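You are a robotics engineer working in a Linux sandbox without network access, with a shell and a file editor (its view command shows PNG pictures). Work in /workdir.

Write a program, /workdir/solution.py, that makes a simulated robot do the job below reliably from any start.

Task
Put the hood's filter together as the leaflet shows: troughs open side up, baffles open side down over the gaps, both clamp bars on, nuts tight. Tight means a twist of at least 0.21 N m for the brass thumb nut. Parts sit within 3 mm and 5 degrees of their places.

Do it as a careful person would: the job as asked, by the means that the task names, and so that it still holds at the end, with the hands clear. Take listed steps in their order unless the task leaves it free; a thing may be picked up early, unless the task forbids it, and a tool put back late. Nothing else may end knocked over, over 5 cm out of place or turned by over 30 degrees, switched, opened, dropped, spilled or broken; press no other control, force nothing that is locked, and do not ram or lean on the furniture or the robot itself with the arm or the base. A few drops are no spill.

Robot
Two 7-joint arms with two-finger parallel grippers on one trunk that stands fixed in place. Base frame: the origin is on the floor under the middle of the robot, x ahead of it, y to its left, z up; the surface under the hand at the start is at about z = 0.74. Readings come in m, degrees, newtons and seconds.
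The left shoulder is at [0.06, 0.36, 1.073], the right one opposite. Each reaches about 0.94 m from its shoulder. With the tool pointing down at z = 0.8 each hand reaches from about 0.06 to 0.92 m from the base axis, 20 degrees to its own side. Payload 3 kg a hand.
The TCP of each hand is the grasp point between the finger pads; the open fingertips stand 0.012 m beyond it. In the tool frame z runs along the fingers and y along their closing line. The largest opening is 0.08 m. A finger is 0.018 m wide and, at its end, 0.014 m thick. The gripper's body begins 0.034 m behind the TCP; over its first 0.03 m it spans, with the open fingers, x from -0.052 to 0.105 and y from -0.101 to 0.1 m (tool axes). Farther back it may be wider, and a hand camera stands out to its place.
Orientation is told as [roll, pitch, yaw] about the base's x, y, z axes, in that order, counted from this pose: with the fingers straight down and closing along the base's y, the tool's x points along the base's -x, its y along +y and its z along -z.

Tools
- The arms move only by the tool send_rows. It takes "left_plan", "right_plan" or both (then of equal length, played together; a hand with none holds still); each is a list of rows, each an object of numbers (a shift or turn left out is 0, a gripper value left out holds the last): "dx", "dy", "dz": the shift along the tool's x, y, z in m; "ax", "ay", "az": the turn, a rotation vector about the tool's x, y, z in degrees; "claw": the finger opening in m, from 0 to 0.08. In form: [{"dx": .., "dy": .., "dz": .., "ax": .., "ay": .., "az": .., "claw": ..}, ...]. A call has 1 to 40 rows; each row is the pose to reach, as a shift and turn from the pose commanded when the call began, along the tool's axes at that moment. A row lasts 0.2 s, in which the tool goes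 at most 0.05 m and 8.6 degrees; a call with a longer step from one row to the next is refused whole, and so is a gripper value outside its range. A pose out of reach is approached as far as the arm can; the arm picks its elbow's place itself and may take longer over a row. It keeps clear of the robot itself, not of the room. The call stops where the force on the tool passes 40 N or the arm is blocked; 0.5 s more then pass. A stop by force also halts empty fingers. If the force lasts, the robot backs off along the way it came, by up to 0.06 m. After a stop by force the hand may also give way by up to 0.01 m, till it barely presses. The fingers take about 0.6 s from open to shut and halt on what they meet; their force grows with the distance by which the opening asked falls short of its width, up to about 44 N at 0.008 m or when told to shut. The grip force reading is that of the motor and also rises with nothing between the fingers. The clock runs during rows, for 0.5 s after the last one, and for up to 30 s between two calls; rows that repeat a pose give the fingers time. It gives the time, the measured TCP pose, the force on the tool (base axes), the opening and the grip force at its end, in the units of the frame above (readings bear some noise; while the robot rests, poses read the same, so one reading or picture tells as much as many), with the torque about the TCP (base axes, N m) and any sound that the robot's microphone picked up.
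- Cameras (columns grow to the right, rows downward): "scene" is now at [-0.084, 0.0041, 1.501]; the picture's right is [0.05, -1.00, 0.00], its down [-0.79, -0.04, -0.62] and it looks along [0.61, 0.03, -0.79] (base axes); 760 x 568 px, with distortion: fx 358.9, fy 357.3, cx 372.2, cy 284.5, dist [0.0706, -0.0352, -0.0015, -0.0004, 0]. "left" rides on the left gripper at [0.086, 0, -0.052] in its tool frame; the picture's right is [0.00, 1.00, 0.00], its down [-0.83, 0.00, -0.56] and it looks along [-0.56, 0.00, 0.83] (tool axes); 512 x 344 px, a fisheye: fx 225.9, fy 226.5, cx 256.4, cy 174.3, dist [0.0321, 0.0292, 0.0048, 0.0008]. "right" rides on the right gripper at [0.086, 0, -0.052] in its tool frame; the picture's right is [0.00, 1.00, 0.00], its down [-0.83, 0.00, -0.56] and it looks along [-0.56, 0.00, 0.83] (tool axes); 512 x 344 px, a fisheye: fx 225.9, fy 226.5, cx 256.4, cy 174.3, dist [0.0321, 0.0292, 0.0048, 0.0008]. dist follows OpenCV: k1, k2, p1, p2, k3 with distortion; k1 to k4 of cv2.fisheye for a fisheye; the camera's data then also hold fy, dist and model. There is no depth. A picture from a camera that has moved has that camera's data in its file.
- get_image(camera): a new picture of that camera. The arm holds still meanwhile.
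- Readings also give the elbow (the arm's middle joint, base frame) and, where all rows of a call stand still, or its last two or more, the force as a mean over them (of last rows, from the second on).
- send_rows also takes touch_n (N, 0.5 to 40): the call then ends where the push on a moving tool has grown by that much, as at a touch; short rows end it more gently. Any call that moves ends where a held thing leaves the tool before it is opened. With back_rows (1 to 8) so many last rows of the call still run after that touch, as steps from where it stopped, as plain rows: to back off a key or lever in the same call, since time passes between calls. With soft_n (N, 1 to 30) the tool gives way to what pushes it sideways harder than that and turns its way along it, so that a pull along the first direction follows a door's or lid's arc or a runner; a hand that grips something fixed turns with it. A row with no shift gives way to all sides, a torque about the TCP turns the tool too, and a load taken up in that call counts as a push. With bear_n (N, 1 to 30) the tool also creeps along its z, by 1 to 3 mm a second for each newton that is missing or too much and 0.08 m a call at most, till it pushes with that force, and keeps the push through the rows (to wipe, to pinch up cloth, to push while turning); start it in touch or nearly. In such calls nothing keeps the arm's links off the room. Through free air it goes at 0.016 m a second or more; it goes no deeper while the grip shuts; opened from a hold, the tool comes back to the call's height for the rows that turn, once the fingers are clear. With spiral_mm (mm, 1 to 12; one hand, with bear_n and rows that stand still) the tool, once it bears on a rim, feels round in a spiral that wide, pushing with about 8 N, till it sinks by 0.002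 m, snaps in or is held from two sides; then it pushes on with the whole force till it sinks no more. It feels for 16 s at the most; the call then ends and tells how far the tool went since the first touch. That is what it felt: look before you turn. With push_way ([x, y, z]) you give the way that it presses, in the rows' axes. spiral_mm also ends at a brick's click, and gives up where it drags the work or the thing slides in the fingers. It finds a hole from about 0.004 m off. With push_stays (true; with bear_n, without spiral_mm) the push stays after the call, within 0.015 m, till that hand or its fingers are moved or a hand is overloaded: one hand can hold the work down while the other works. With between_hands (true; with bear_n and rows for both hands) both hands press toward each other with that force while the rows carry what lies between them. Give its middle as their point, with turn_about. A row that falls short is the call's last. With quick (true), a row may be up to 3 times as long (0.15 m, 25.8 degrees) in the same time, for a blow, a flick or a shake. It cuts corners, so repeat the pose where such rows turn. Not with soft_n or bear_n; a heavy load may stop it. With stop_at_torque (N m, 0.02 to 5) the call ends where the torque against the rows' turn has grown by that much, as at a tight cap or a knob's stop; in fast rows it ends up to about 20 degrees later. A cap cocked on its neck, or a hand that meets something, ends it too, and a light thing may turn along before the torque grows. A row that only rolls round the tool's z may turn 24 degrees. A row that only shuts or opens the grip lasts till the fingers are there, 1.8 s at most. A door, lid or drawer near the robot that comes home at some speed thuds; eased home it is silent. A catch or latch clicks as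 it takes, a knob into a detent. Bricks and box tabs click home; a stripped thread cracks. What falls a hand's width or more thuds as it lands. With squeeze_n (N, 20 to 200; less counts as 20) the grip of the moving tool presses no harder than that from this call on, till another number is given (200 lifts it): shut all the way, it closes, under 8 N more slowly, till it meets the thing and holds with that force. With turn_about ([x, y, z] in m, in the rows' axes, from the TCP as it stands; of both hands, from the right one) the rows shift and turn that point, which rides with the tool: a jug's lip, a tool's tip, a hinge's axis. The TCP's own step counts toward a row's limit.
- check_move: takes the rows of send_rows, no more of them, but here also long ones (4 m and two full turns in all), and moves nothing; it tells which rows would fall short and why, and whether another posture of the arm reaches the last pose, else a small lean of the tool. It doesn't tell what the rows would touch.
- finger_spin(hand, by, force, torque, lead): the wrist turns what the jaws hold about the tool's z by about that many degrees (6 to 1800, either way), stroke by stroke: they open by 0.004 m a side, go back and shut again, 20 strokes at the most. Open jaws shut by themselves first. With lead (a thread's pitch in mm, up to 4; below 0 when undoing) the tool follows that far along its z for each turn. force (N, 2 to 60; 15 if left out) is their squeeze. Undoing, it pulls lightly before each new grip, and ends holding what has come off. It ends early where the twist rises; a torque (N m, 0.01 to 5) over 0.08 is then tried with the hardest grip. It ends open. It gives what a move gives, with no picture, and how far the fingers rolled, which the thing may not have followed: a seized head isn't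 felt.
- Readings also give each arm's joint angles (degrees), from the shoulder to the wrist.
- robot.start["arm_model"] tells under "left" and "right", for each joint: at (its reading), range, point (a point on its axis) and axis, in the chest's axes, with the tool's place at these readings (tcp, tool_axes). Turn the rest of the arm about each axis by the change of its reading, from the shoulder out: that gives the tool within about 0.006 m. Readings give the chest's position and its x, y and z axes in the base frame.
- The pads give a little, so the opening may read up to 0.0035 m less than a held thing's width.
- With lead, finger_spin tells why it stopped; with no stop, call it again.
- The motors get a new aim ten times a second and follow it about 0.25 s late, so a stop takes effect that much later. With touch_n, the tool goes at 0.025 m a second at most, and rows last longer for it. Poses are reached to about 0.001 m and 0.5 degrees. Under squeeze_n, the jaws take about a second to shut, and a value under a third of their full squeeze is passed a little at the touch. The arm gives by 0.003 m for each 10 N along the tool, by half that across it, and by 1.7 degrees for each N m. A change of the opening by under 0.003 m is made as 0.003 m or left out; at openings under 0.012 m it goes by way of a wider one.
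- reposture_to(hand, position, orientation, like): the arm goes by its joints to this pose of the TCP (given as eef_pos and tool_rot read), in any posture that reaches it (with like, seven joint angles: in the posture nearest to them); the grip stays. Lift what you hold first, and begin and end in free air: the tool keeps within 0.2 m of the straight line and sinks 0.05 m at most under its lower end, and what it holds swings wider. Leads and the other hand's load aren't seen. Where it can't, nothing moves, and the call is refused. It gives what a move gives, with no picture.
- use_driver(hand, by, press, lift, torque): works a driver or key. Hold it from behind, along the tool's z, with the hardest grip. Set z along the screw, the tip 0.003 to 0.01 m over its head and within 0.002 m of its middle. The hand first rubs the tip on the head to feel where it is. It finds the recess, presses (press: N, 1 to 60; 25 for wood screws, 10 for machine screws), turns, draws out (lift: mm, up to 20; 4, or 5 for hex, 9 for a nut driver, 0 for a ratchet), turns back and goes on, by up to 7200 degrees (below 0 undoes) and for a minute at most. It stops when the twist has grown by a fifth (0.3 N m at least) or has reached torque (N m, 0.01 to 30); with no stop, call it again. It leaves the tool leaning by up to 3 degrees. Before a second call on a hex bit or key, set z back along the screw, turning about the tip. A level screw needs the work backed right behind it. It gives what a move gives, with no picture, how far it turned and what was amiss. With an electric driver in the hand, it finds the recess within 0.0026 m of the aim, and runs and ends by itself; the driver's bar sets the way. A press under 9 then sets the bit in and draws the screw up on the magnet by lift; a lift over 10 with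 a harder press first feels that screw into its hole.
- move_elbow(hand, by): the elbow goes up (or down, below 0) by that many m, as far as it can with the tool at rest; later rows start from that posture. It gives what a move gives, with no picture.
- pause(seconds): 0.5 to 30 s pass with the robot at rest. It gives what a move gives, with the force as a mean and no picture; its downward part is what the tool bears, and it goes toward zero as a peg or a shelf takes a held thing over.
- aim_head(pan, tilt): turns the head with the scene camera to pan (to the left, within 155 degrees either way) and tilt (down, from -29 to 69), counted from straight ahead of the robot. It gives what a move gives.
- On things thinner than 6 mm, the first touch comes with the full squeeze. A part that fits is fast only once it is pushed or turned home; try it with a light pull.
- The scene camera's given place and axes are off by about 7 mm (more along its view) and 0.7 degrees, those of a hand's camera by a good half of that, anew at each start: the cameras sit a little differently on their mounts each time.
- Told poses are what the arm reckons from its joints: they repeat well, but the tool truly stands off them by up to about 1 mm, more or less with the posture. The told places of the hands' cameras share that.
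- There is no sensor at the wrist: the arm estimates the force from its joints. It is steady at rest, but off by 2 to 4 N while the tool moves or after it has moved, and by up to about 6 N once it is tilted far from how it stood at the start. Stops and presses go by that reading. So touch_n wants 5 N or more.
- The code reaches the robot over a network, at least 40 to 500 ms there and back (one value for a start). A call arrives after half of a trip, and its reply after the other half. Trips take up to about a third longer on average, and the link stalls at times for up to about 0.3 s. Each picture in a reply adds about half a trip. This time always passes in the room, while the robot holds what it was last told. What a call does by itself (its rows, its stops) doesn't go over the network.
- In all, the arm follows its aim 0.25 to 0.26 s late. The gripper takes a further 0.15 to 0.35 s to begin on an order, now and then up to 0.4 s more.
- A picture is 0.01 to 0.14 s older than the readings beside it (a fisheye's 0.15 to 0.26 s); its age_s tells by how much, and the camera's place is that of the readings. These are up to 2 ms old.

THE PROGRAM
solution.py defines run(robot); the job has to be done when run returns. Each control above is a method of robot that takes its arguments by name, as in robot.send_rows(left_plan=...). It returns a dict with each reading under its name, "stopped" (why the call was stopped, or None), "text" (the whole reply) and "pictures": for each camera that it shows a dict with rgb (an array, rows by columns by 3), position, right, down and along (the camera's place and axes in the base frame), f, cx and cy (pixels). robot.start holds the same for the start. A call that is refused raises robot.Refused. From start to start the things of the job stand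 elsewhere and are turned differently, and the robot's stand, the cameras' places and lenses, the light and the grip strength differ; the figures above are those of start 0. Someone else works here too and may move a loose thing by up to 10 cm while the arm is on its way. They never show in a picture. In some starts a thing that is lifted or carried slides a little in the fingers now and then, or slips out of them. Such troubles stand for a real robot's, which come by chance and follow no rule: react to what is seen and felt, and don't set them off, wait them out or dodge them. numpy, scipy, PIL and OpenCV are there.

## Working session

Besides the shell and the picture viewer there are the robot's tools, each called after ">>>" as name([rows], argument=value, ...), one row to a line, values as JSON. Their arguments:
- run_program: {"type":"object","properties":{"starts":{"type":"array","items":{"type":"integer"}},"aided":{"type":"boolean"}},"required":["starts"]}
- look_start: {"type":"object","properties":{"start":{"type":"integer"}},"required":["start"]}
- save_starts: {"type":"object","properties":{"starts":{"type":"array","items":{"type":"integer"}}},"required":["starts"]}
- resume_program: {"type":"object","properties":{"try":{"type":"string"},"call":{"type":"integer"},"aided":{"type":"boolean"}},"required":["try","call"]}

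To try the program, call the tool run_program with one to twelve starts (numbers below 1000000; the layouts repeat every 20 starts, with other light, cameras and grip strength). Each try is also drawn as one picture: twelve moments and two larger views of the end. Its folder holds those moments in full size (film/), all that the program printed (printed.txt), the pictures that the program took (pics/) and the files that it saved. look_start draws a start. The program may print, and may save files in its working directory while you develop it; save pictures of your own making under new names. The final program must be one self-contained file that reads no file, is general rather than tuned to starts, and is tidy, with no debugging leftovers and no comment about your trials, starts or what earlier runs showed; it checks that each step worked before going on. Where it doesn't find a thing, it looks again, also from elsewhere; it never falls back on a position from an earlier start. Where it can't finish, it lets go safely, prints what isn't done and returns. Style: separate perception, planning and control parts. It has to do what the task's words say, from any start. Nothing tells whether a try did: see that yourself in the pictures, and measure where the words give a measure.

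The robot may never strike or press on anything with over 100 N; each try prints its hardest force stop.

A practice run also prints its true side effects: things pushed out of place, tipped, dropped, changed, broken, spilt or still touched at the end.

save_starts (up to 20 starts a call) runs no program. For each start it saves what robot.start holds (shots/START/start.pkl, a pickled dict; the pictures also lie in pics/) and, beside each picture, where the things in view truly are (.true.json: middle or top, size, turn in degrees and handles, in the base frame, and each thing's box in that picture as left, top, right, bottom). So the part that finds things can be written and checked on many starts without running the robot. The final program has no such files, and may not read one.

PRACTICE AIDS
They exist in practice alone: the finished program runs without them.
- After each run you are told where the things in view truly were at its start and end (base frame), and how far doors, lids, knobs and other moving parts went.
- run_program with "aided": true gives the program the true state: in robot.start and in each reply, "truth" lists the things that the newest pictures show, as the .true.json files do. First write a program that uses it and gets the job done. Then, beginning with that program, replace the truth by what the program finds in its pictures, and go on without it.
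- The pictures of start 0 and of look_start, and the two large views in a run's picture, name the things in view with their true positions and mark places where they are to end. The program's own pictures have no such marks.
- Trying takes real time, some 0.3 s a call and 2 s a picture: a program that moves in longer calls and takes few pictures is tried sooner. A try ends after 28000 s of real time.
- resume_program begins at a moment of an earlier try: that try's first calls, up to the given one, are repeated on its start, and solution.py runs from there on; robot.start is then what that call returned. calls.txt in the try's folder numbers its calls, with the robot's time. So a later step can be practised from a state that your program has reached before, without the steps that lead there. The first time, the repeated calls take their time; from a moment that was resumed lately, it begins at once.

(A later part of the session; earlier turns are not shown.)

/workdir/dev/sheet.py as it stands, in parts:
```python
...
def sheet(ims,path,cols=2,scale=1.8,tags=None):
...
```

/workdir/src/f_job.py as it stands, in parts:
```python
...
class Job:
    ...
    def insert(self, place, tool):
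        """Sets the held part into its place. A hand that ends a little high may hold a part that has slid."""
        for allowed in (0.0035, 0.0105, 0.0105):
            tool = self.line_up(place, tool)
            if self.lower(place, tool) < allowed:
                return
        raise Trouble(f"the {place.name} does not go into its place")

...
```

>>> run_program(starts=[103,104,105,106,109,110,113,114,116,117,118,119])

```text
start 103: the program ran to its end; ended at 1223 s after 577 calls; force stops 0; side effects: none; picture: runs/021_start103/film.png
truly, at the start (base frame, m): filter frame middle [0.649, 0.087, 0.761], turned -87.0 degrees; short steel trough middle [0.685, 0.38, 0.759], turned -2.0 degrees; short steel trough middle [0.608, 0.375, 0.759], turned 0.0 degrees; short steel trough middle [0.531, 0.37, 0.759], turned 2.0 degrees; long steel baffle middle [0.69, -0.257, 0.76], turned -170.0 degrees; long steel baffle middle [0.605, -0.22, 0.76], turned -1.0 degrees; long steel baffle middle [0.528, -0.214, 0.76], turned -2.0 degrees; long steel baffle middle [0.44, -0.294, 0.76], turned 1.0 degrees; blue clamp bar middle [0.427, 0.081, 0.764], turned -93.0 degrees; blue clamp bar middle [0.483, 0.078, 0.764], turned -93.0 degrees; brass thumb nut middle [0.392, 0.374, 0.753], turned 82.0 degrees; brass thumb nut middle [0.398, 0.28, 0.753], turned 118.0 degrees; baffle board middle [0.567, -0.215, 0.746], turned -91.0 degrees; trough board middle [0.57, 0.38, 0.746], turned -90.0 degrees; filter leaflet middle [0.911, 0.043, 0.873], turned -91.0 degrees; clamp bar board middle [0.455, 0.08, 0.75], turned -93.0 degrees
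truly, at the end (base frame, m): filter frame middle [0.647, 0.093, 0.761], turned -89.0 degrees; short steel trough middle [0.646, 0.153, 0.751], turned 91.0 degrees; short steel trough middle [0.647, 0.092, 0.751], turned 91.0 degrees; short steel trough middle [0.648, 0.033, 0.751], turned 91.0 degrees; long steel baffle middle [0.649, 0.002, 0.758], turned 91.0 degrees; long steel baffle middle [0.646, 0.123, 0.758], turned -89.0 degrees; long steel baffle middle [0.645, 0.183, 0.758], turned 91.0 degrees; long steel baffle middle [0.647, 0.063, 0.758], turned -89.0 degrees; blue clamp bar middle [0.74, 0.095, 0.77], turned -89.0 degrees; blue clamp bar middle [0.554, 0.091, 0.77], turned -89.0 degrees; brass thumb nut middle [0.74, 0.095, 0.781], turned 39.0 degrees; brass thumb nut middle [0.553, 0.091, 0.781], turned 143.0 degrees; trough board middle [0.57, 0.38, 0.746], turned -90.0 degrees; teal t-shirt middle [0.695, -0.548, 0.762], its own corners (two of the hem, then the upper outer ends) [[0.718, -0.599, 0.743], [0.689, -0.544, 0.742], [0.757, -0.516, 0.741], [0.58, -0.592, 0.741]], the middle of its top edge [0.66, -0.503, 0.742], 22% lying open; baffle board middle [0.567, -0.215, 0.746], turned -91.0 degrees
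Trying again: the baffle slipped out of the fingers.
The filter is assembled.

start 104: the program ran to its end; ended at 1028 s after 497 calls; force stops 0; side effects: none; picture: runs/021_start104/film.png
truly, at the start (base frame, m): filter frame middle [0.64, -0.02, 0.761], turned -90.0 degrees; short steel trough middle [0.681, 0.271, 0.759], turned -8.0 degrees; short steel trough middle [0.601, 0.298, 0.759], turned -1.0 degrees; short steel trough middle [0.467, 0.388, 0.759], turned 81.0 degrees; long steel baffle middle [0.766, -0.36, 0.748], turned 175.0 degrees; long steel baffle middle [0.6, -0.324, 0.76], turned 4.0 degrees; long steel baffle middle [0.523, -0.325, 0.76], turned 3.0 degrees; long steel baffle middle [0.432, -0.394, 0.76], turned 173.0 degrees; blue clamp bar middle [0.428, -0.02, 0.764], turned -90.0 degrees; blue clamp bar middle [0.484, -0.02, 0.764], turned -90.0 degrees; brass thumb nut middle [0.442, 0.22, 0.759], turned 33.0 degrees; brass thumb nut middle [0.533, 0.24, 0.759], turned -16.0 degrees; baffle board middle [0.562, -0.323, 0.746], turned -86.0 degrees; trough board middle [0.567, 0.282, 0.746], turned -96.0 degrees; clamp bar board middle [0.456, -0.02, 0.75], turned -90.0 degrees
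truly, at the end (base frame, m): filter frame middle [0.614, -0.011, 0.761], turned -86.0 degrees; short steel trough middle [0.611, 0.049, 0.751], turned 94.0 degrees; short steel trough middle [0.615, -0.011, 0.751], turned 94.0 degrees; short steel trough middle [0.62, -0.071, 0.751], turned 94.0 degrees; long steel baffle middle [0.622, -0.101, 0.758], turned -86.0 degrees; long steel baffle middle [0.613, 0.019, 0.758], turned -86.0 degrees; long steel baffle middle [0.608, 0.079, 0.758], turned -86.0 degrees; long steel baffle middle [0.617, -0.04, 0.758], turned 94.0 degrees; blue clamp bar middle [0.708, -0.004, 0.77], turned -86.0 degrees; blue clamp bar middle [0.522, -0.018, 0.77], turned -86.0 degrees; brass thumb nut middle [0.521, -0.018, 0.781], turned 29.0 degrees; brass thumb nut middle [0.708, -0.004, 0.781], turned -18.0 degrees; teal t-shirt middle [0.695, -0.648, 0.762], its own corners (two of the hem, then the upper outer ends) [[0.718, -0.699, 0.743], [0.689, -0.644, 0.742], [0.757, -0.616, 0.741], [0.58, -0.692, 0.741]], the middle of its top edge [0.66, -0.603, 0.742], 22% lying open; baffle board middle [0.562, -0.323, 0.746], turned -86.0 degrees; trough board middle [0.567, 0.282, 0.746], turned -96.0 degrees
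Trying again: the baffle slipped out of the fingers.
The filter is assembled.

start 105: the program ran to its end; ended at 1154 s after 536 calls; force stops 0; side effects: none; picture: runs/021_start105/film.png
truly, at the start (base frame, m): filter frame middle [0.659, 0.078, 0.761], turned -92.0 degrees; short steel trough middle [0.678, 0.375, 0.759], turned -6.0 degrees; short steel trough middle [0.601, 0.375, 0.759], turned -4.0 degrees; short steel trough middle [0.523, 0.375, 0.759], turned -2.0 degrees; long steel baffle middle [0.768, -0.26, 0.756], turned -36.0 degrees; long steel baffle middle [0.606, -0.221, 0.76], turned 4.0 degrees; long steel baffle middle [0.529, -0.222, 0.76], turned 3.0 degrees; long steel baffle middle [0.435, -0.23, 0.76], turned -176.0 degrees; blue clamp bar middle [0.428, 0.08, 0.764], turned -90.0 degrees; blue clamp bar middle [0.484, 0.08, 0.764], turned -90.0 degrees; brass thumb nut middle [0.473, 0.445, 0.759], turned -27.0 degrees; brass thumb nut middle [0.457, 0.304, 0.759], turned -130.0 degrees; trough board middle [0.563, 0.382, 0.746], turned -94.0 degrees; baffle board middle [0.568, -0.219, 0.746], turned -86.0 degrees; clamp bar board middle [0.456, 0.08, 0.75], turned -90.0 degrees; filter leaflet middle [0.9, 0.162, 0.873], turned -93.0 degrees
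truly, at the end (base frame, m): filter frame middle [0.625, 0.089, 0.761], turned -94.0 degrees; short steel trough middle [0.63, 0.149, 0.751], turned 86.0 degrees; short steel trough middle [0.625, 0.089, 0.751], turned 86.0 degrees; short steel trough middle [0.621, 0.029, 0.751], turned 86.0 degrees; long steel baffle middle [0.623, 0.06, 0.758], turned -94.0 degrees; long steel baffle middle [0.632, 0.179, 0.758], turned -94.0 degrees; long steel baffle middle [0.628, 0.12, 0.758], turned -94.0 degrees; long steel baffle middle [0.618, -0.001, 0.758], turned 85.0 degrees; blue clamp bar middle [0.532, 0.097, 0.77], turned -94.0 degrees; blue clamp bar middle [0.718, 0.082, 0.77], turned -94.0 degrees; brass thumb nut middle [0.718, 0.082, 0.781], turned -62.0 degrees; brass thumb nut middle [0.531, 0.096, 0.781], turned -176.0 degrees; trough board middle [0.563, 0.382, 0.746], turned -94.0 degrees; teal t-shirt middle [0.695, -0.548, 0.762], its own corners (two of the hem, then the upper outer ends) [[0.718, -0.599, 0.743], [0.689, -0.544, 0.742], [0.757, -0.516, 0.741], [0.58, -0.592, 0.741]], the middle of its top edge [0.66, -0.503, 0.742], 22% lying open; baffle board middle [0.568, -0.219, 0.746], turned -86.0 degrees
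Trying again: the baffle 1 does not sit right.
Trying again: the fingers do not get down beside the baffle.
The filter is assembled.

start 106: the program ran to its end; ended at 1100 s after 501 calls; force stops 0; side effects: none; picture: runs/021_start106/film.png
truly, at the start (base frame, m): filter frame middle [0.595, 0.094, 0.761], turned -87.0 degrees; short steel trough middle [0.64, 0.364, 0.759], turned -4.0 degrees; short steel trough middle [0.548, 0.381, 0.759], turned 3.0 degrees; short steel trough middle [0.417, 0.497, 0.759], turned 30.0 degrees; long steel baffle middle [0.714, -0.266, 0.756], turned 44.0 degrees; long steel baffle middle [0.55, -0.225, 0.76], turned -2.0 degrees; long steel baffle middle [0.473, -0.218, 0.76], turned -3.0 degrees; long steel baffle middle [0.38, -0.225, 0.76], turned 4.0 degrees; blue clamp bar middle [0.38, 0.085, 0.764], turned -93.0 degrees; blue clamp bar middle [0.436, 0.082, 0.764], turned -93.0 degrees; brass thumb nut middle [0.38, 0.376, 0.759], turned -41.0 degrees; brass thumb nut middle [0.376, 0.278, 0.759], turned 0.0 degrees; baffle board middle [0.512, -0.22, 0.746], turned -92.0 degrees; trough board middle [0.509, 0.384, 0.746], turned -87.0 degrees; filter leaflet middle [0.85, 0.116, 0.873], turned -84.0 degrees; clamp bar board middle [0.408, 0.083, 0.75], turned -93.0 degrees
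truly, at the end (base frame, m): filter frame middle [0.588, 0.101, 0.761], turned -85.0 degrees; short steel trough middle [0.583, 0.161, 0.751], turned 95.0 degrees; short steel trough middle [0.589, 0.101, 0.751], turned 95.0 degrees; short steel trough middle [0.594, 0.041, 0.751], turned 95.0 degrees; long steel baffle middle [0.596, 0.011, 0.758], turned -85.0 degrees; long steel baffle middle [0.586, 0.131, 0.758], turned -85.0 degrees; long steel baffle middle [0.58, 0.191, 0.758], turned -85.0 degrees; long steel baffle middle [0.59, 0.072, 0.758], turned 95.0 degrees; blue clamp bar middle [0.681, 0.11, 0.77], turned 95.0 degrees; blue clamp bar middle [0.495, 0.092, 0.77], turned -85.0 degrees; brass thumb nut middle [0.681, 0.11, 0.781], turned 136.0 degrees; brass thumb nut middle [0.495, 0.093, 0.781], turned 8.0 degrees; trough board middle [0.509, 0.384, 0.746], turned -87.0 degrees; teal t-shirt middle [0.645, -0.548, 0.762], its own corners (two of the hem, then the upper outer ends) [[0.668, -0.599, 0.743], [0.639, -0.544, 0.742], [0.707, -0.516, 0.741], [0.53, -0.592, 0.741]], the middle of its top edge [0.61, -0.503, 0.742], 22% lying open; baffle board middle [0.512, -0.22, 0.746], turned -92.0 degrees
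The filter is assembled.

start 109: the program ran to its end; ended at 1359 s after 588 calls; force stops 0; side effects: none; picture: runs/021_start109/film.png
truly, at the start (base frame, m): filter frame middle [0.544, 0.078, 0.761], turned -86.0 degrees; short steel trough middle [0.601, 0.478, 0.759], turned -155.0 degrees; short steel trough middle [0.501, 0.389, 0.759], turned -2.0 degrees; short steel trough middle [0.424, 0.386, 0.759], turned 0.0 degrees; long steel baffle middle [0.578, -0.222, 0.76], turned -2.0 degrees; long steel baffle middle [0.501, -0.222, 0.76], turned -3.0 degrees; long steel baffle middle [0.424, -0.214, 0.76], turned -4.0 degrees; long steel baffle middle [0.347, -0.215, 0.76], turned -5.0 degrees; blue clamp bar middle [0.328, 0.08, 0.764], turned -90.0 degrees; blue clamp bar middle [0.384, 0.08, 0.764], turned -90.0 degrees; brass thumb nut middle [0.302, 0.277, 0.759], turned 123.0 degrees; brass thumb nut middle [0.359, 0.438, 0.759], turned -18.0 degrees; filter leaflet middle [0.827, 0.056, 0.873], turned -106.0 degrees; baffle board middle [0.463, -0.216, 0.746], turned -93.0 degrees; trough board middle [0.463, 0.395, 0.746], turned -92.0 degrees; clamp bar board middle [0.356, 0.08, 0.75], turned -90.0 degrees
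truly, at the end (base frame, m): filter frame middle [0.534, 0.078, 0.761], turned -91.0 degrees; short steel trough middle [0.535, 0.078, 0.751], turned -90.0 degrees; short steel trough middle [0.536, 0.139, 0.751], turned 89.0 degrees; short steel trough middle [0.534, 0.018, 0.751], turned 89.0 degrees; long steel baffle middle [0.535, 0.108, 0.758], turned -91.0 degrees; long steel baffle middle [0.536, 0.169, 0.758], turned -91.0 degrees; long steel baffle middle [0.534, 0.048, 0.758], turned -91.0 degrees; long steel baffle middle [0.534, -0.012, 0.758], turned 89.0 degrees; blue clamp bar middle [0.628, 0.077, 0.77], turned -91.0 degrees; blue clamp bar middle [0.441, 0.079, 0.77], turned -91.0 degrees; brass thumb nut middle [0.441, 0.079, 0.781], turned 109.0 degrees; brass thumb nut middle [0.628, 0.077, 0.781], turned -25.0 degrees; teal t-shirt middle [0.595, -0.548, 0.762], its own corners (two of the hem, then the upper outer ends) [[0.618, -0.599, 0.743], [0.589, -0.544, 0.742], [0.657, -0.516, 0.741], [0.48, -0.592, 0.741]], the middle of its top edge [0.56, -0.503, 0.742], 22% lying open; trough board middle [0.463, 0.395, 0.746], turned -92.0 degrees; baffle board middle [0.463, -0.216, 0.746], turned -93.0 degrees
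The filter is assembled.

start 110: the program ran to its end; ended at 1486 s after 617 calls; force stops 0; side effects: none; picture: runs/021_start110/film.png
truly, at the start (base frame, m): filter frame middle [0.508, 0.038, 0.761], turned -88.0 degrees; short steel trough middle [0.535, 0.33, 0.759], turned -2.0 degrees; short steel trough middle [0.47, 0.4, 0.759], turned -5.0 degrees; short steel trough middle [0.361, 0.329, 0.759], turned -153.0 degrees; long steel baffle middle [0.539, -0.238, 0.76], turned 12.0 degrees; long steel baffle middle [0.443, -0.306, 0.76], turned -169.0 degrees; long steel baffle middle [0.371, -0.285, 0.76], turned 4.0 degrees; long steel baffle middle [0.29, -0.276, 0.76], turned 174.0 degrees; blue clamp bar middle [0.275, 0.035, 0.764], turned -88.0 degrees; blue clamp bar middle [0.331, 0.037, 0.764], turned -88.0 degrees; brass thumb nut middle [0.267, 0.228, 0.759], turned 141.0 degrees; brass thumb nut middle [0.248, 0.383, 0.752], turned -37.0 degrees; trough board middle [0.42, 0.33, 0.746], turned -90.0 degrees; filter leaflet middle [0.76, 0.092, 0.873], turned -97.0 degrees; baffle board middle [0.41, -0.282, 0.746], turned -85.0 degrees; clamp bar board middle [0.303, 0.036, 0.75], turned -88.0 degrees
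truly, at the end (base frame, m): filter frame middle [0.487, 0.039, 0.761], turned -92.0 degrees; short steel trough middle [0.485, -0.022, 0.751], turned 88.0 degrees; short steel trough middle [0.49, 0.099, 0.751], turned 88.0 degrees; short steel trough middle [0.488, 0.039, 0.751], turned -92.0 degrees; long steel baffle middle [0.492, 0.129, 0.758], turned -92.0 degrees; long steel baffle middle [0.489, 0.069, 0.758], turned 88.0 degrees; long steel baffle middle [0.487, 0.009, 0.758], turned -92.0 degrees; long steel baffle middle [0.484, -0.052, 0.758], turned -92.0 degrees; blue clamp bar middle [0.581, 0.035, 0.77], turned -93.0 degrees; blue clamp bar middle [0.394, 0.043, 0.77], turned -92.0 degrees; brass thumb nut middle [0.581, 0.035, 0.781], turned 107.0 degrees; brass thumb nut middle [0.394, 0.043, 0.781], turned -66.0 degrees; teal t-shirt middle [0.545, -0.598, 0.762], its own corners (two of the hem, then the upper outer ends) [[0.568, -0.649, 0.743], [0.539, -0.594, 0.742], [0.607, -0.566, 0.741], [0.43, -0.642, 0.741]], the middle of its top edge [0.51, -0.553, 0.742], 22% lying open; trough board middle [0.42, 0.33, 0.746], turned -90.0 degrees; baffle board middle [0.41, -0.282, 0.746], turned -85.0 degrees
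The filter is assembled.

start 113: the program ran to its end; ended at 1345 s after 590 calls; force stops 0; side effects: none; picture: runs/021_start113/film.png
truly, at the start (base frame, m): filter frame middle [0.496, 0.038, 0.761], turned -97.0 degrees; short steel trough middle [0.537, 0.413, 0.759], turned 14.0 degrees; short steel trough middle [0.456, 0.332, 0.759], turned 1.0 degrees; short steel trough middle [0.379, 0.325, 0.759], turned 3.0 degrees; long steel baffle middle [0.58, -0.314, 0.754], turned -175.0 degrees; long steel baffle middle [0.457, -0.273, 0.76], turned 4.0 degrees; long steel baffle middle [0.38, -0.274, 0.76], turned 3.0 degrees; long steel baffle middle [0.303, -0.283, 0.76], turned 2.0 degrees; blue clamp bar middle [0.269, 0.037, 0.764], turned -91.0 degrees; blue clamp bar middle [0.325, 0.036, 0.764], turned -91.0 degrees; brass thumb nut middle [0.321, 0.376, 0.759], turned 164.0 degrees; brass thumb nut middle [0.257, 0.355, 0.759], turned 151.0 degrees; trough board middle [0.418, 0.336, 0.746], turned -89.0 degrees; filter leaflet middle [0.772, 0.046, 0.873], turned -83.0 degrees; baffle board middle [0.419, -0.271, 0.746], turned -86.0 degrees; clamp bar board middle [0.297, 0.037, 0.75], turned -91.0 degrees
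truly, at the end (base frame, m): filter frame middle [0.492, 0.042, 0.761], turned -99.0 degrees; short steel trough middle [0.502, 0.101, 0.751], turned 81.0 degrees; short steel trough middle [0.483, -0.018, 0.751], turned 81.0 degrees; short steel trough middle [0.492, 0.042, 0.751], turned 81.0 degrees; long steel baffle middle [0.487, 0.012, 0.758], turned 81.0 degrees; long steel baffle middle [0.507, 0.131, 0.758], turned -99.0 degrees; long steel baffle middle [0.497, 0.071, 0.758], turned -99.0 degrees; long steel baffle middle [0.478, -0.048, 0.758], turned 81.0 degrees; blue clamp bar middle [0.584, 0.026, 0.77], turned -99.0 degrees; blue clamp bar middle [0.4, 0.056, 0.77], turned -99.0 degrees; brass thumb nut middle [0.399, 0.056, 0.781], turned 104.0 degrees; brass thumb nut middle [0.584, 0.027, 0.781], turned 106.0 degrees; teal t-shirt middle [0.545, -0.598, 0.762], its own corners (two of the hem, then the upper outer ends) [[0.568, -0.649, 0.743], [0.539, -0.594, 0.742], [0.607, -0.566, 0.741], [0.43, -0.642, 0.741]], the middle of its top edge [0.51, -0.553, 0.742], 22% lying open; trough board middle [0.418, 0.336, 0.746], turned -89.0 degrees; baffle board middle [0.419, -0.271, 0.746], turned -86.0 degrees
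Trying again: the nut slipped out of the fingers.
The filter is assembled.

start 114: the program ran to its end; ended at 1303 s after 612 calls; force stops 0; side effects: none; picture: runs/021_start114/film.png
truly, at the start (base frame, m): filter frame middle [0.514, 0.104, 0.761], turned -90.0 degrees; short steel trough middle [0.535, 0.38, 0.759], turned -2.0 degrees; short steel trough middle [0.47, 0.348, 0.759], turned -1.0 degrees; short steel trough middle [0.393, 0.476, 0.759], turned -178.0 degrees; long steel baffle middle [0.533, -0.248, 0.76], turned -175.0 degrees; long steel baffle middle [0.458, -0.224, 0.76], turned 0.0 degrees; long steel baffle middle [0.382, -0.302, 0.76], turned -11.0 degrees; long steel baffle middle [0.304, -0.224, 0.76], turned -2.0 degrees; blue clamp bar middle [0.278, 0.08, 0.764], turned -90.0 degrees; blue clamp bar middle [0.334, 0.08, 0.764], turned -90.0 degrees; brass thumb nut middle [0.275, 0.455, 0.759], turned 44.0 degrees; brass thumb nut middle [0.245, 0.326, 0.753], turned 94.0 degrees; filter leaflet middle [0.773, 0.156, 0.873], turned -98.0 degrees; baffle board middle [0.42, -0.22, 0.746], turned -90.0 degrees; trough board middle [0.42, 0.38, 0.746], turned -90.0 degrees
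truly, at the end (base frame, m): filter frame middle [0.502, 0.114, 0.761], turned -94.0 degrees; short steel trough middle [0.503, 0.114, 0.751], turned 86.0 degrees; short steel trough middle [0.499, 0.054, 0.751], turned -94.0 degrees; short steel trough middle [0.507, 0.174, 0.751], turned -94.0 degrees; long steel baffle middle [0.509, 0.204, 0.758], turned 86.0 degrees; long steel baffle middle [0.505, 0.145, 0.758], turned -94.0 degrees; long steel baffle middle [0.501, 0.085, 0.758], turned -94.0 degrees; long steel baffle middle [0.497, 0.024, 0.758], turned 86.0 degrees; blue clamp bar middle [0.596, 0.109, 0.77], turned 86.0 degrees; blue clamp bar middle [0.41, 0.121, 0.77], turned -94.0 degrees; brass thumb nut middle [0.409, 0.121, 0.781], turned 41.0 degrees; brass thumb nut middle [0.596, 0.108, 0.781], turned 79.0 degrees; teal t-shirt middle [0.545, -0.548, 0.762], its own corners (two of the hem, then the upper outer ends) [[0.568, -0.599, 0.743], [0.539, -0.544, 0.742], [0.607, -0.516, 0.741], [0.43, -0.592, 0.741]], the middle of its top edge [0.51, -0.503, 0.742], 22% lying open; trough board middle [0.448, 0.382, 0.746], turned -87.0 degrees; baffle board middle [0.42, -0.22, 0.746], turned -90.0 degrees
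The filter is assembled.

start 116: the program ran to its end; ended at 1005 s after 484 calls; force stops 0; side effects: none; picture: runs/021_start116/film.png
truly, at the start (base frame, m): filter frame middle [0.651, 0.034, 0.761], turned -86.0 degrees; short steel trough middle [0.685, 0.33, 0.759], turned -2.0 degrees; short steel trough middle [0.608, 0.325, 0.759], turned 0.0 degrees; short steel trough middle [0.483, 0.255, 0.759], turned 68.0 degrees; long steel baffle middle [0.767, -0.283, 0.757], turned -61.0 degrees; long steel baffle middle [0.608, -0.274, 0.76], turned 0.0 degrees; long steel baffle middle [0.531, -0.27, 0.76], turned -1.0 degrees; long steel baffle middle [0.454, -0.274, 0.76], turned -2.0 degrees; blue clamp bar middle [0.428, 0.024, 0.764], turned -93.0 degrees; blue clamp bar middle [0.484, 0.022, 0.764], turned -93.0 degrees; brass thumb nut middle [0.521, 0.345, 0.759], turned -163.0 degrees; brass thumb nut middle [0.448, 0.401, 0.759], turned 124.0 degrees; trough board middle [0.57, 0.33, 0.746], turned -90.0 degrees; baffle board middle [0.57, -0.27, 0.746], turned -90.0 degrees; clamp bar board middle [0.456, 0.023, 0.75], turned -93.0 degrees; filter leaflet middle [0.884, 0.07, 0.873], turned -91.0 degrees
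truly, at the end (base frame, m): filter frame middle [0.634, 0.037, 0.761], turned -90.0 degrees; short steel trough middle [0.635, 0.097, 0.751], turned 90.0 degrees; short steel trough middle [0.634, 0.037, 0.751], turned 90.0 degrees; short steel trough middle [0.634, -0.024, 0.751], turned 90.0 degrees; long steel baffle middle [0.634, -0.053, 0.758], turned 90.0 degrees; long steel baffle middle [0.635, 0.127, 0.758], turned -90.0 degrees; long steel baffle middle [0.635, 0.067, 0.758], turned -90.0 degrees; long steel baffle middle [0.635, 0.007, 0.758], turned -90.0 degrees; blue clamp bar middle [0.728, 0.036, 0.77], turned -90.0 degrees; blue clamp bar middle [0.541, 0.037, 0.77], turned -90.0 degrees; brass thumb nut middle [0.541, 0.037, 0.781], turned 150.0 degrees; brass thumb nut middle [0.728, 0.036, 0.781], turned 84.0 degrees; teal t-shirt middle [0.696, -0.598, 0.762], its own corners (two of the hem, then the upper outer ends) [[0.719, -0.648, 0.743], [0.69, -0.594, 0.742], [0.757, -0.565, 0.741], [0.581, -0.642, 0.741]], the middle of its top edge [0.66, -0.552, 0.742], 22% lying open; trough board middle [0.57, 0.33, 0.746], turned -90.0 degrees; baffle board middle [0.57, -0.27, 0.746], turned -90.0 degrees
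Trying again: what looked like a trough is a baffle.
The filter is assembled.

start 117: the program ran to its end; ended at 1276 s after 574 calls; force stops 0; side effects: none; picture: runs/021_start117/film.png
truly, at the start (base frame, m): filter frame middle [0.492, 0.079, 0.761], turned -93.0 degrees; short steel trough middle [0.553, 0.361, 0.759], turned 155.0 degrees; short steel trough middle [0.455, 0.387, 0.759], turned -3.0 degrees; short steel trough middle [0.382, 0.448, 0.759], turned 170.0 degrees; long steel baffle middle [0.626, -0.237, 0.756], turned 41.0 degrees; long steel baffle middle [0.458, -0.224, 0.76], turned 0.0 degrees; long steel baffle middle [0.381, -0.22, 0.76], turned -1.0 degrees; long steel baffle middle [0.27, -0.201, 0.754], turned -1.0 degrees; blue clamp bar middle [0.278, 0.08, 0.764], turned -90.0 degrees; blue clamp bar middle [0.334, 0.08, 0.764], turned -90.0 degrees; brass thumb nut middle [0.254, 0.282, 0.759], turned 104.0 degrees; brass thumb nut middle [0.39, 0.258, 0.753], turned 173.0 degrees; baffle board middle [0.42, -0.22, 0.746], turned -90.0 degrees; trough board middle [0.417, 0.393, 0.746], turned -93.0 degrees; filter leaflet middle [0.736, 0.1, 0.873], turned -88.0 degrees; clamp bar board middle [0.306, 0.08, 0.75], turned -90.0 degrees
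truly, at the end (base frame, m): filter frame middle [0.479, 0.08, 0.761], turned -93.0 degrees; short steel trough middle [0.482, 0.141, 0.751], turned -93.0 degrees; short steel trough middle [0.477, 0.02, 0.751], turned 87.0 degrees; short steel trough middle [0.48, 0.08, 0.751], turned -93.0 degrees; long steel baffle middle [0.476, -0.009, 0.758], turned -93.0 degrees; long steel baffle middle [0.484, 0.17, 0.758], turned -93.0 degrees; long steel baffle middle [0.481, 0.111, 0.758], turned -93.0 degrees; long steel baffle middle [0.478, 0.051, 0.758], turned 87.0 degrees; blue clamp bar middle [0.573, 0.077, 0.77], turned 87.0 degrees; blue clamp bar middle [0.386, 0.085, 0.77], turned -93.0 degrees; brass thumb nut middle [0.386, 0.085, 0.781], turned 103.0 degrees; brass thumb nut middle [0.573, 0.076, 0.781], turned 142.0 degrees; teal t-shirt middle [0.546, -0.548, 0.762], its own corners (two of the hem, then the upper outer ends) [[0.569, -0.598, 0.743], [0.54, -0.544, 0.742], [0.607, -0.515, 0.741], [0.43, -0.592, 0.741]], the middle of its top edge [0.51, -0.502, 0.742], 22% lying open; trough board middle [0.417, 0.393, 0.746], turned -93.0 degrees; baffle board middle [0.421, -0.22, 0.746], turned -90.0 degrees
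The filter is assembled.

start 118: the program ran to its end; ended at 1241 s after 508 calls; force stops 0; side effects: none; picture: runs/021_start118/film.png
truly, at the start (base frame, m): filter frame middle [0.54, -0.02, 0.761], turned -90.0 degrees; short steel trough middle [0.585, 0.28, 0.759], turned -2.0 degrees; short steel trough middle [0.508, 0.275, 0.759], turned 0.0 degrees; short steel trough middle [0.431, 0.27, 0.759], turned 2.0 degrees; long steel baffle middle [0.667, -0.329, 0.757], turned -85.0 degrees; long steel baffle middle [0.508, -0.324, 0.76], turned 0.0 degrees; long steel baffle middle [0.431, -0.32, 0.76], turned -1.0 degrees; long steel baffle middle [0.354, -0.324, 0.76], turned -2.0 degrees; blue clamp bar middle [0.325, -0.029, 0.764], turned -91.0 degrees; blue clamp bar middle [0.381, -0.03, 0.764], turned -91.0 degrees; brass thumb nut middle [0.356, 0.363, 0.759], turned -124.0 degrees; brass thumb nut middle [0.451, 0.153, 0.759], turned 152.0 degrees; baffle board middle [0.47, -0.32, 0.746], turned -90.0 degrees; trough board middle [0.47, 0.28, 0.746], turned -90.0 degrees; filter leaflet middle [0.787, -0.033, 0.873], turned -89.0 degrees; clamp bar board middle [0.353, -0.029, 0.75], turned -91.0 degrees
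truly, at the end (base frame, m): filter frame middle [0.525, -0.017, 0.761], turned -90.0 degrees; short steel trough middle [0.526, 0.043, 0.751], turned 89.0 degrees; short steel trough middle [0.525, -0.078, 0.751], turned 89.0 degrees; short steel trough middle [0.526, -0.018, 0.751], turned 90.0 degrees; long steel baffle middle [0.526, 0.073, 0.758], turned -90.0 degrees; long steel baffle middle [0.526, 0.013, 0.758], turned -90.0 degrees; long steel baffle middle [0.525, -0.047, 0.758], turned -90.0 degrees; long steel baffle middle [0.525, -0.108, 0.758], turned 90.0 degrees; blue clamp bar middle [0.432, -0.017, 0.77], turned -90.0 degrees; blue clamp bar middle [0.619, -0.019, 0.77], turned -91.0 degrees; brass thumb nut middle [0.431, -0.017, 0.781], turned -154.0 degrees; brass thumb nut middle [0.618, -0.018, 0.781], turned 114.0 degrees; teal t-shirt middle [0.595, -0.648, 0.762], its own corners (two of the hem, then the upper outer ends) [[0.618, -0.699, 0.743], [0.589, -0.644, 0.742], [0.657, -0.616, 0.741], [0.48, -0.692, 0.741]], the middle of its top edge [0.56, -0.603, 0.742], 22% lying open; baffle board middle [0.47, -0.32, 0.746], turned -90.0 degrees; trough board middle [0.47, 0.28, 0.746], turned -90.0 degrees
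Trying again: what looked like a trough is a baffle.
The filter is assembled.

start 119: the program ran to its end; ended at 1600 s after 656 calls; force stops 0; side effects: none; picture: runs/021_start119/film.png
truly, at the start (base frame, m): filter frame middle [0.542, -0.017, 0.761], turned -87.0 degrees; short steel trough middle [0.585, 0.28, 0.759], turned -2.0 degrees; short steel trough middle [0.508, 0.275, 0.759], turned 0.0 degrees; short steel trough middle [0.431, 0.27, 0.759], turned 2.0 degrees; long steel baffle middle [0.659, -0.335, 0.757], turned -134.0 degrees; long steel baffle middle [0.508, -0.324, 0.76], turned 0.0 degrees; long steel baffle middle [0.43, -0.359, 0.76], turned 11.0 degrees; long steel baffle middle [0.323, -0.3, 0.76], turned -176.0 degrees; blue clamp bar middle [0.327, -0.014, 0.764], turned -93.0 degrees; blue clamp bar middle [0.383, -0.016, 0.764], turned -93.0 degrees; brass thumb nut middle [0.349, 0.366, 0.759], turned -133.0 degrees; brass thumb nut middle [0.363, 0.253, 0.759], turned 33.0 degrees; baffle board middle [0.47, -0.32, 0.746], turned -90.0 degrees; trough board middle [0.47, 0.28, 0.746], turned -90.0 degrees; filter leaflet middle [0.8, 0.03, 0.873], turned -100.0 degrees
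truly, at the end (base frame, m): filter frame middle [0.533, -0.014, 0.761], turned -95.0 degrees; short steel trough middle [0.539, 0.046, 0.751], turned 85.0 degrees; short steel trough middle [0.529, -0.073, 0.751], turned 85.0 degrees; short steel trough middle [0.534, -0.014, 0.751], turned 85.0 degrees; long steel baffle middle [0.526, -0.103, 0.758], turned -95.0 degrees; long steel baffle middle [0.542, 0.077, 0.758], turned -95.0 degrees; long steel baffle middle [0.537, 0.016, 0.758], turned -95.0 degrees; long steel baffle middle [0.532, -0.043, 0.758], turned -95.0 degrees; blue clamp bar middle [0.441, -0.006, 0.77], turned -95.0 degrees; blue clamp bar middle [0.627, -0.022, 0.77], turned -95.0 degrees; brass thumb nut middle [0.44, -0.005, 0.781], turned -173.0 degrees; brass thumb nut middle [0.627, -0.022, 0.781], turned 4.0 degrees; teal t-shirt middle [0.595, -0.648, 0.762], its own corners (two of the hem, then the upper outer ends) [[0.618, -0.699, 0.743], [0.589, -0.644, 0.742], [0.657, -0.616, 0.741], [0.48, -0.692, 0.741]], the middle of its top edge [0.56, -0.603, 0.742], 22% lying open; baffle board middle [0.47, -0.32, 0.746], turned -90.0 degrees; trough board middle [0.47, 0.28, 0.746], turned -90.0 degrees
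Trying again: the fingers do not get down beside the nut.
The filter is assembled.
```

```bash
cd /workdir; ls runs/021_start119 runs/021_start119/film | head -30; cat runs/021_start119/printed.txt; grep -n finger_spin runs/021_start119/calls.txt | head -3 | cut -c1-400; for s in 103 104 105 106 109 110 113 114 116 117 118 119; do echo $s $(grep finger_spin runs/021_start$s/calls.txt | grep -o "torque[^,}]*" | grep -o "0\.[0-9]*" ); done
```

```text
runs/021_start119:
calls.txt
film
film.png
pics
printed.txt
solution.py

runs/021_start119/film:
00_0s.png
01_44s.png
02_110s.png
03_172s.png
04_264s.png
05_385s.png
06_535s.png
07_640s.png
08_873s.png
09_1076s.png
10_1414s.png
11_1600s.png
Trying again: the fingers do not get down beside the nut.
The filter is assembled.
388:388 704.8 s finger_spin
402:402 787.5 s finger_spin
416:416 872.7 s finger_spin
103
104
105
106
109
110
113
114
116
117
118
119
```

View /workdir/runs/021_start114/film.png

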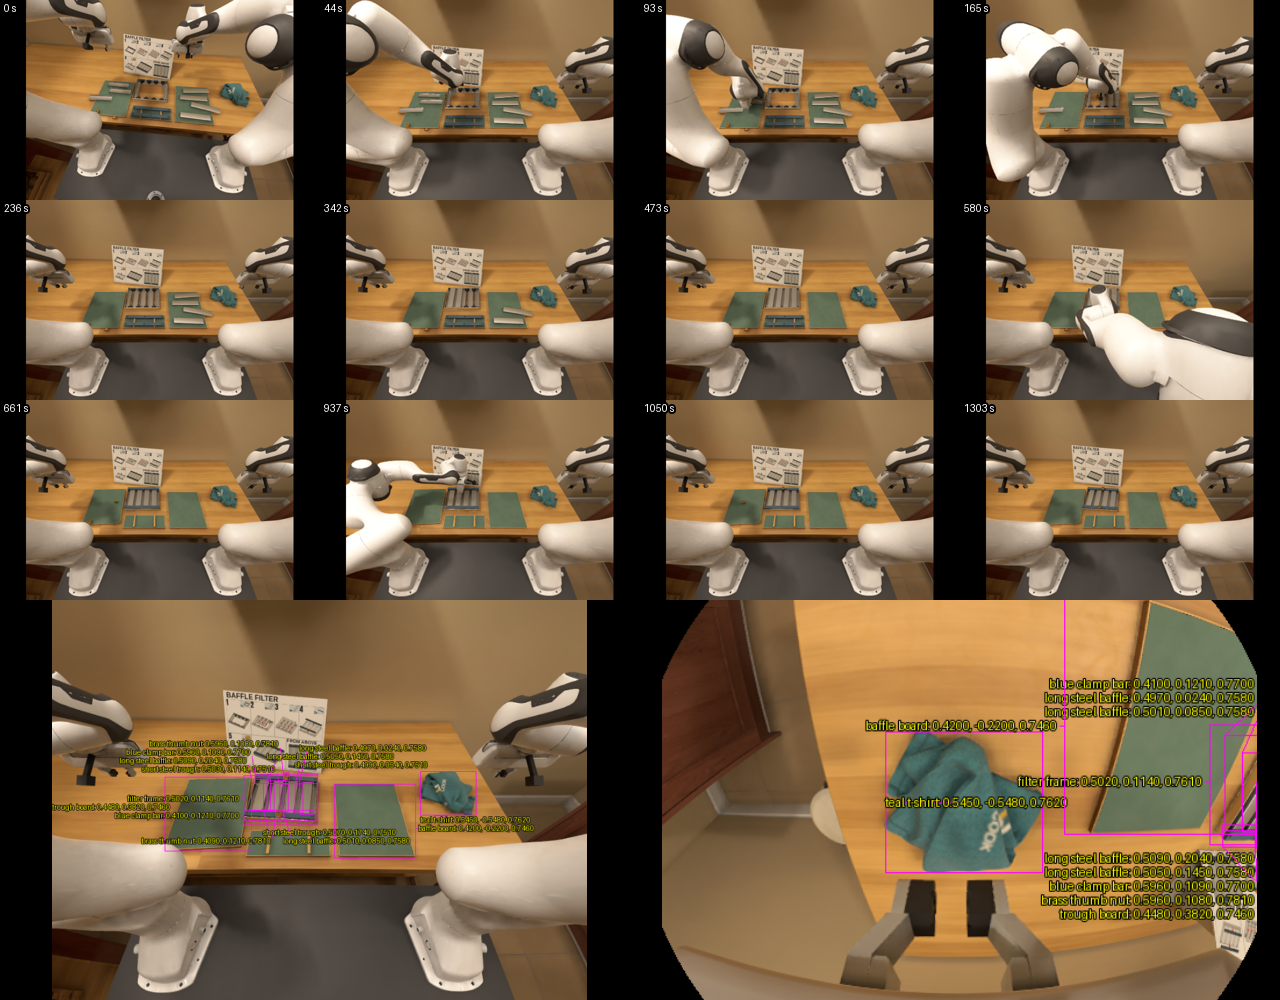

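```bash
cd /workdir && awk '$2>565 && $2<665' runs/021_start114/calls.txt | tr '\n' ';' | cut -c1-1800; echo; ls runs/021_start114/pics | grep png | sed -n 60,90p | tr '\n' ' '; cat runs/021_start114/pics/070*.json | cut -c1-500; cat dev/sheet.py
```

```text
336 566.6 s send_rows;337 567.8 s pause;338 568.0 s get_image;339 570.4 s send_rows;340 571.2 s send_rows;341 574.3 s send_rows;342 575.6 s send_rows;343 576.8 s pause;344 577.0 s get_image;345 578.5 s send_rows;346 579.9 s reposture_to;347 585.0 s send_rows;348 586.1 s send_rows;349 587.3 s pause;350 587.5 s get_image;351 589.1 s send_rows;352 590.3 s pause;353 590.5 s get_image;354 591.7 s send_rows;355 594.6 s send_rows;356 595.8 s pause;357 597.1 s send_rows;358 598.2 s send_rows;359 599.4 s send_rows;360 600.5 s send_rows;361 603.4 s send_rows;362 604.5 s send_rows;363 608.4 s send_rows;364 610.0 s reposture_to;365 611.6 s reposture_to;366 613.2 s reposture_to;367 614.4 s aim_head;368 614.6 s get_image;369 621.7 s reposture_to;370 623.1 s reposture_to;371 624.9 s reposture_to;372 627.1 s send_rows;373 628.3 s pause;374 628.5 s get_image;375 632.3 s send_rows;376 633.5 s pause;377 633.7 s get_image;378 636.2 s send_rows;379 637.1 s send_rows;380 640.2 s send_rows;381 641.2 s send_rows;382 642.4 s pause;383 642.6 s get_image;384 643.7 s send_rows;385 645.8 s send_rows;386 647.0 s reposture_to;387 647.9 s send_rows;388 648.8 s send_rows;389 651.3 s send_rows;390 652.4 s send_rows;391 653.4 s send_rows;392 655.5 s send_rows;393 657.0 s reposture_to;394 658.6 s reposture_to;395 660.1 s reposture_to;396 661.3 s aim_head;397 661.5 s get_image;

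355_right.png 358_right.png 366_right.png 372_scene.png 377_right.png 380_right.png 386_right.png 393_right.png 396_right.png 412_scene.png 418_left.png 421_left.png 427_left.png 442_scene.png 445_left.png 448_left.png 454_left.png 463_scene.png 466_left.png 469_left.png 475_left.png 479_left.png 482_left.png 492_left.png 495_left.png 506_left.png 509_left.png 520_left.png 523_left.png 535_left.png 538_left.png import sys,pickle,cv2,numpy as np
def sheet(ims,path,cols=2,scale=1.8,tags=None):
    out=[]
    for i,im in enumerate(ims):
        im=cv2.resize(np.ascontiguousarray(im),None,fx=scale,fy=scale,interpolation=cv2.INTER_CUBIC)
        if tags: cv2.putText(im,str(tags[i]),(10,25),0,0.7,(255,0,0),2)
        out.append(im)
    h=max(o.shape[0] for o in out); w=max(o.shape[1] for o in out)
    out=[np.pad(o,((0,h-o.shape[0]),(0,w-o.shape[1]),(0,0))) for o in out]
    while len(out)%cols: out.append(np.zeros_like(out[0]))
    cv2.imwrite(path,np.vstack([np.hstack(out[i:i+cols]) for i in range(0,len(out),cols)])[...,::-1])cat: 'runs/021_start114/pics/070*.json': No such file or directory
```

```bash
cd /workdir && ls runs/021_start114/pics | grep png | awk '{printf "%s ",$0}' | tr ' ' '\n' | awk -F_ '$1>315 && $1<400' | tr '\n' ' '; cat > dev/pv.py <<'E'
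import sys,glob,json; sys.path.insert(0,'dev')
from sheet import *
run,scale=sys.argv[1],float(sys.argv[2]); ims=[];tags=[]
for n in sys.argv[3:]:
    f=glob.glob(f'runs/{run}/pics/{int(n):03d}_*.png')[0]; im=cv2.imread(f)[...,::-1]
    if 'scene' in f: im=im[170:514,120:632]
    else: im=im[::-1,::-1]
    ims.append(im); tags.append(f.split('/')[-1])
sheet(ims,'tmp/a.png',cols=3 if len(ims)>4 else 2,scale=scale,tags=tags)
E
python dev/pv.py 021_start114 1.0 $(ls runs/021_start114/pics | grep png | awk -F_ '$1>335 && $1<390{print $1}')
```

```text
318_scene.png 324_right.png 327_right.png 334_right.png 339_right.png 342_right.png 355_right.png 358_right.png 366_right.png 372_scene.png 377_right.png 380_right.png 386_right.png 393_right.png 396_right.png 
```

View /workdir/tmp/a.png

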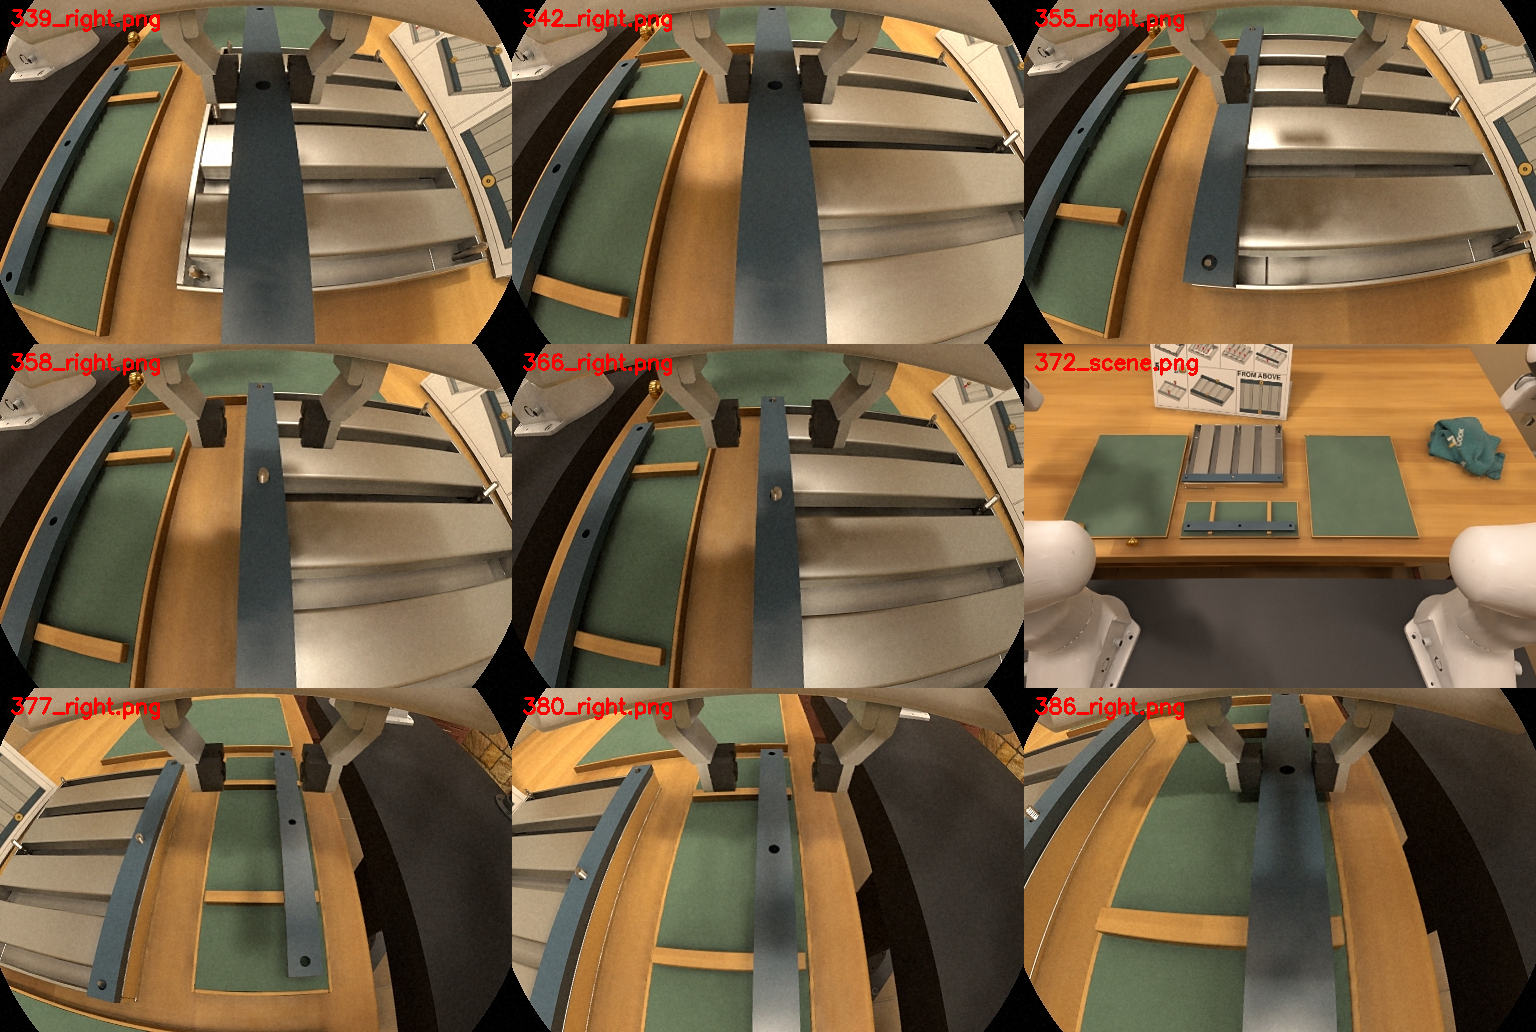

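```bash
cd /workdir && python dev/pv.py 021_start114 0.85 $(ls runs/021_start114/pics | grep png | awk -F_ '$1>=412 && $1<=463{print $1}')
```

```text
(no output)
```

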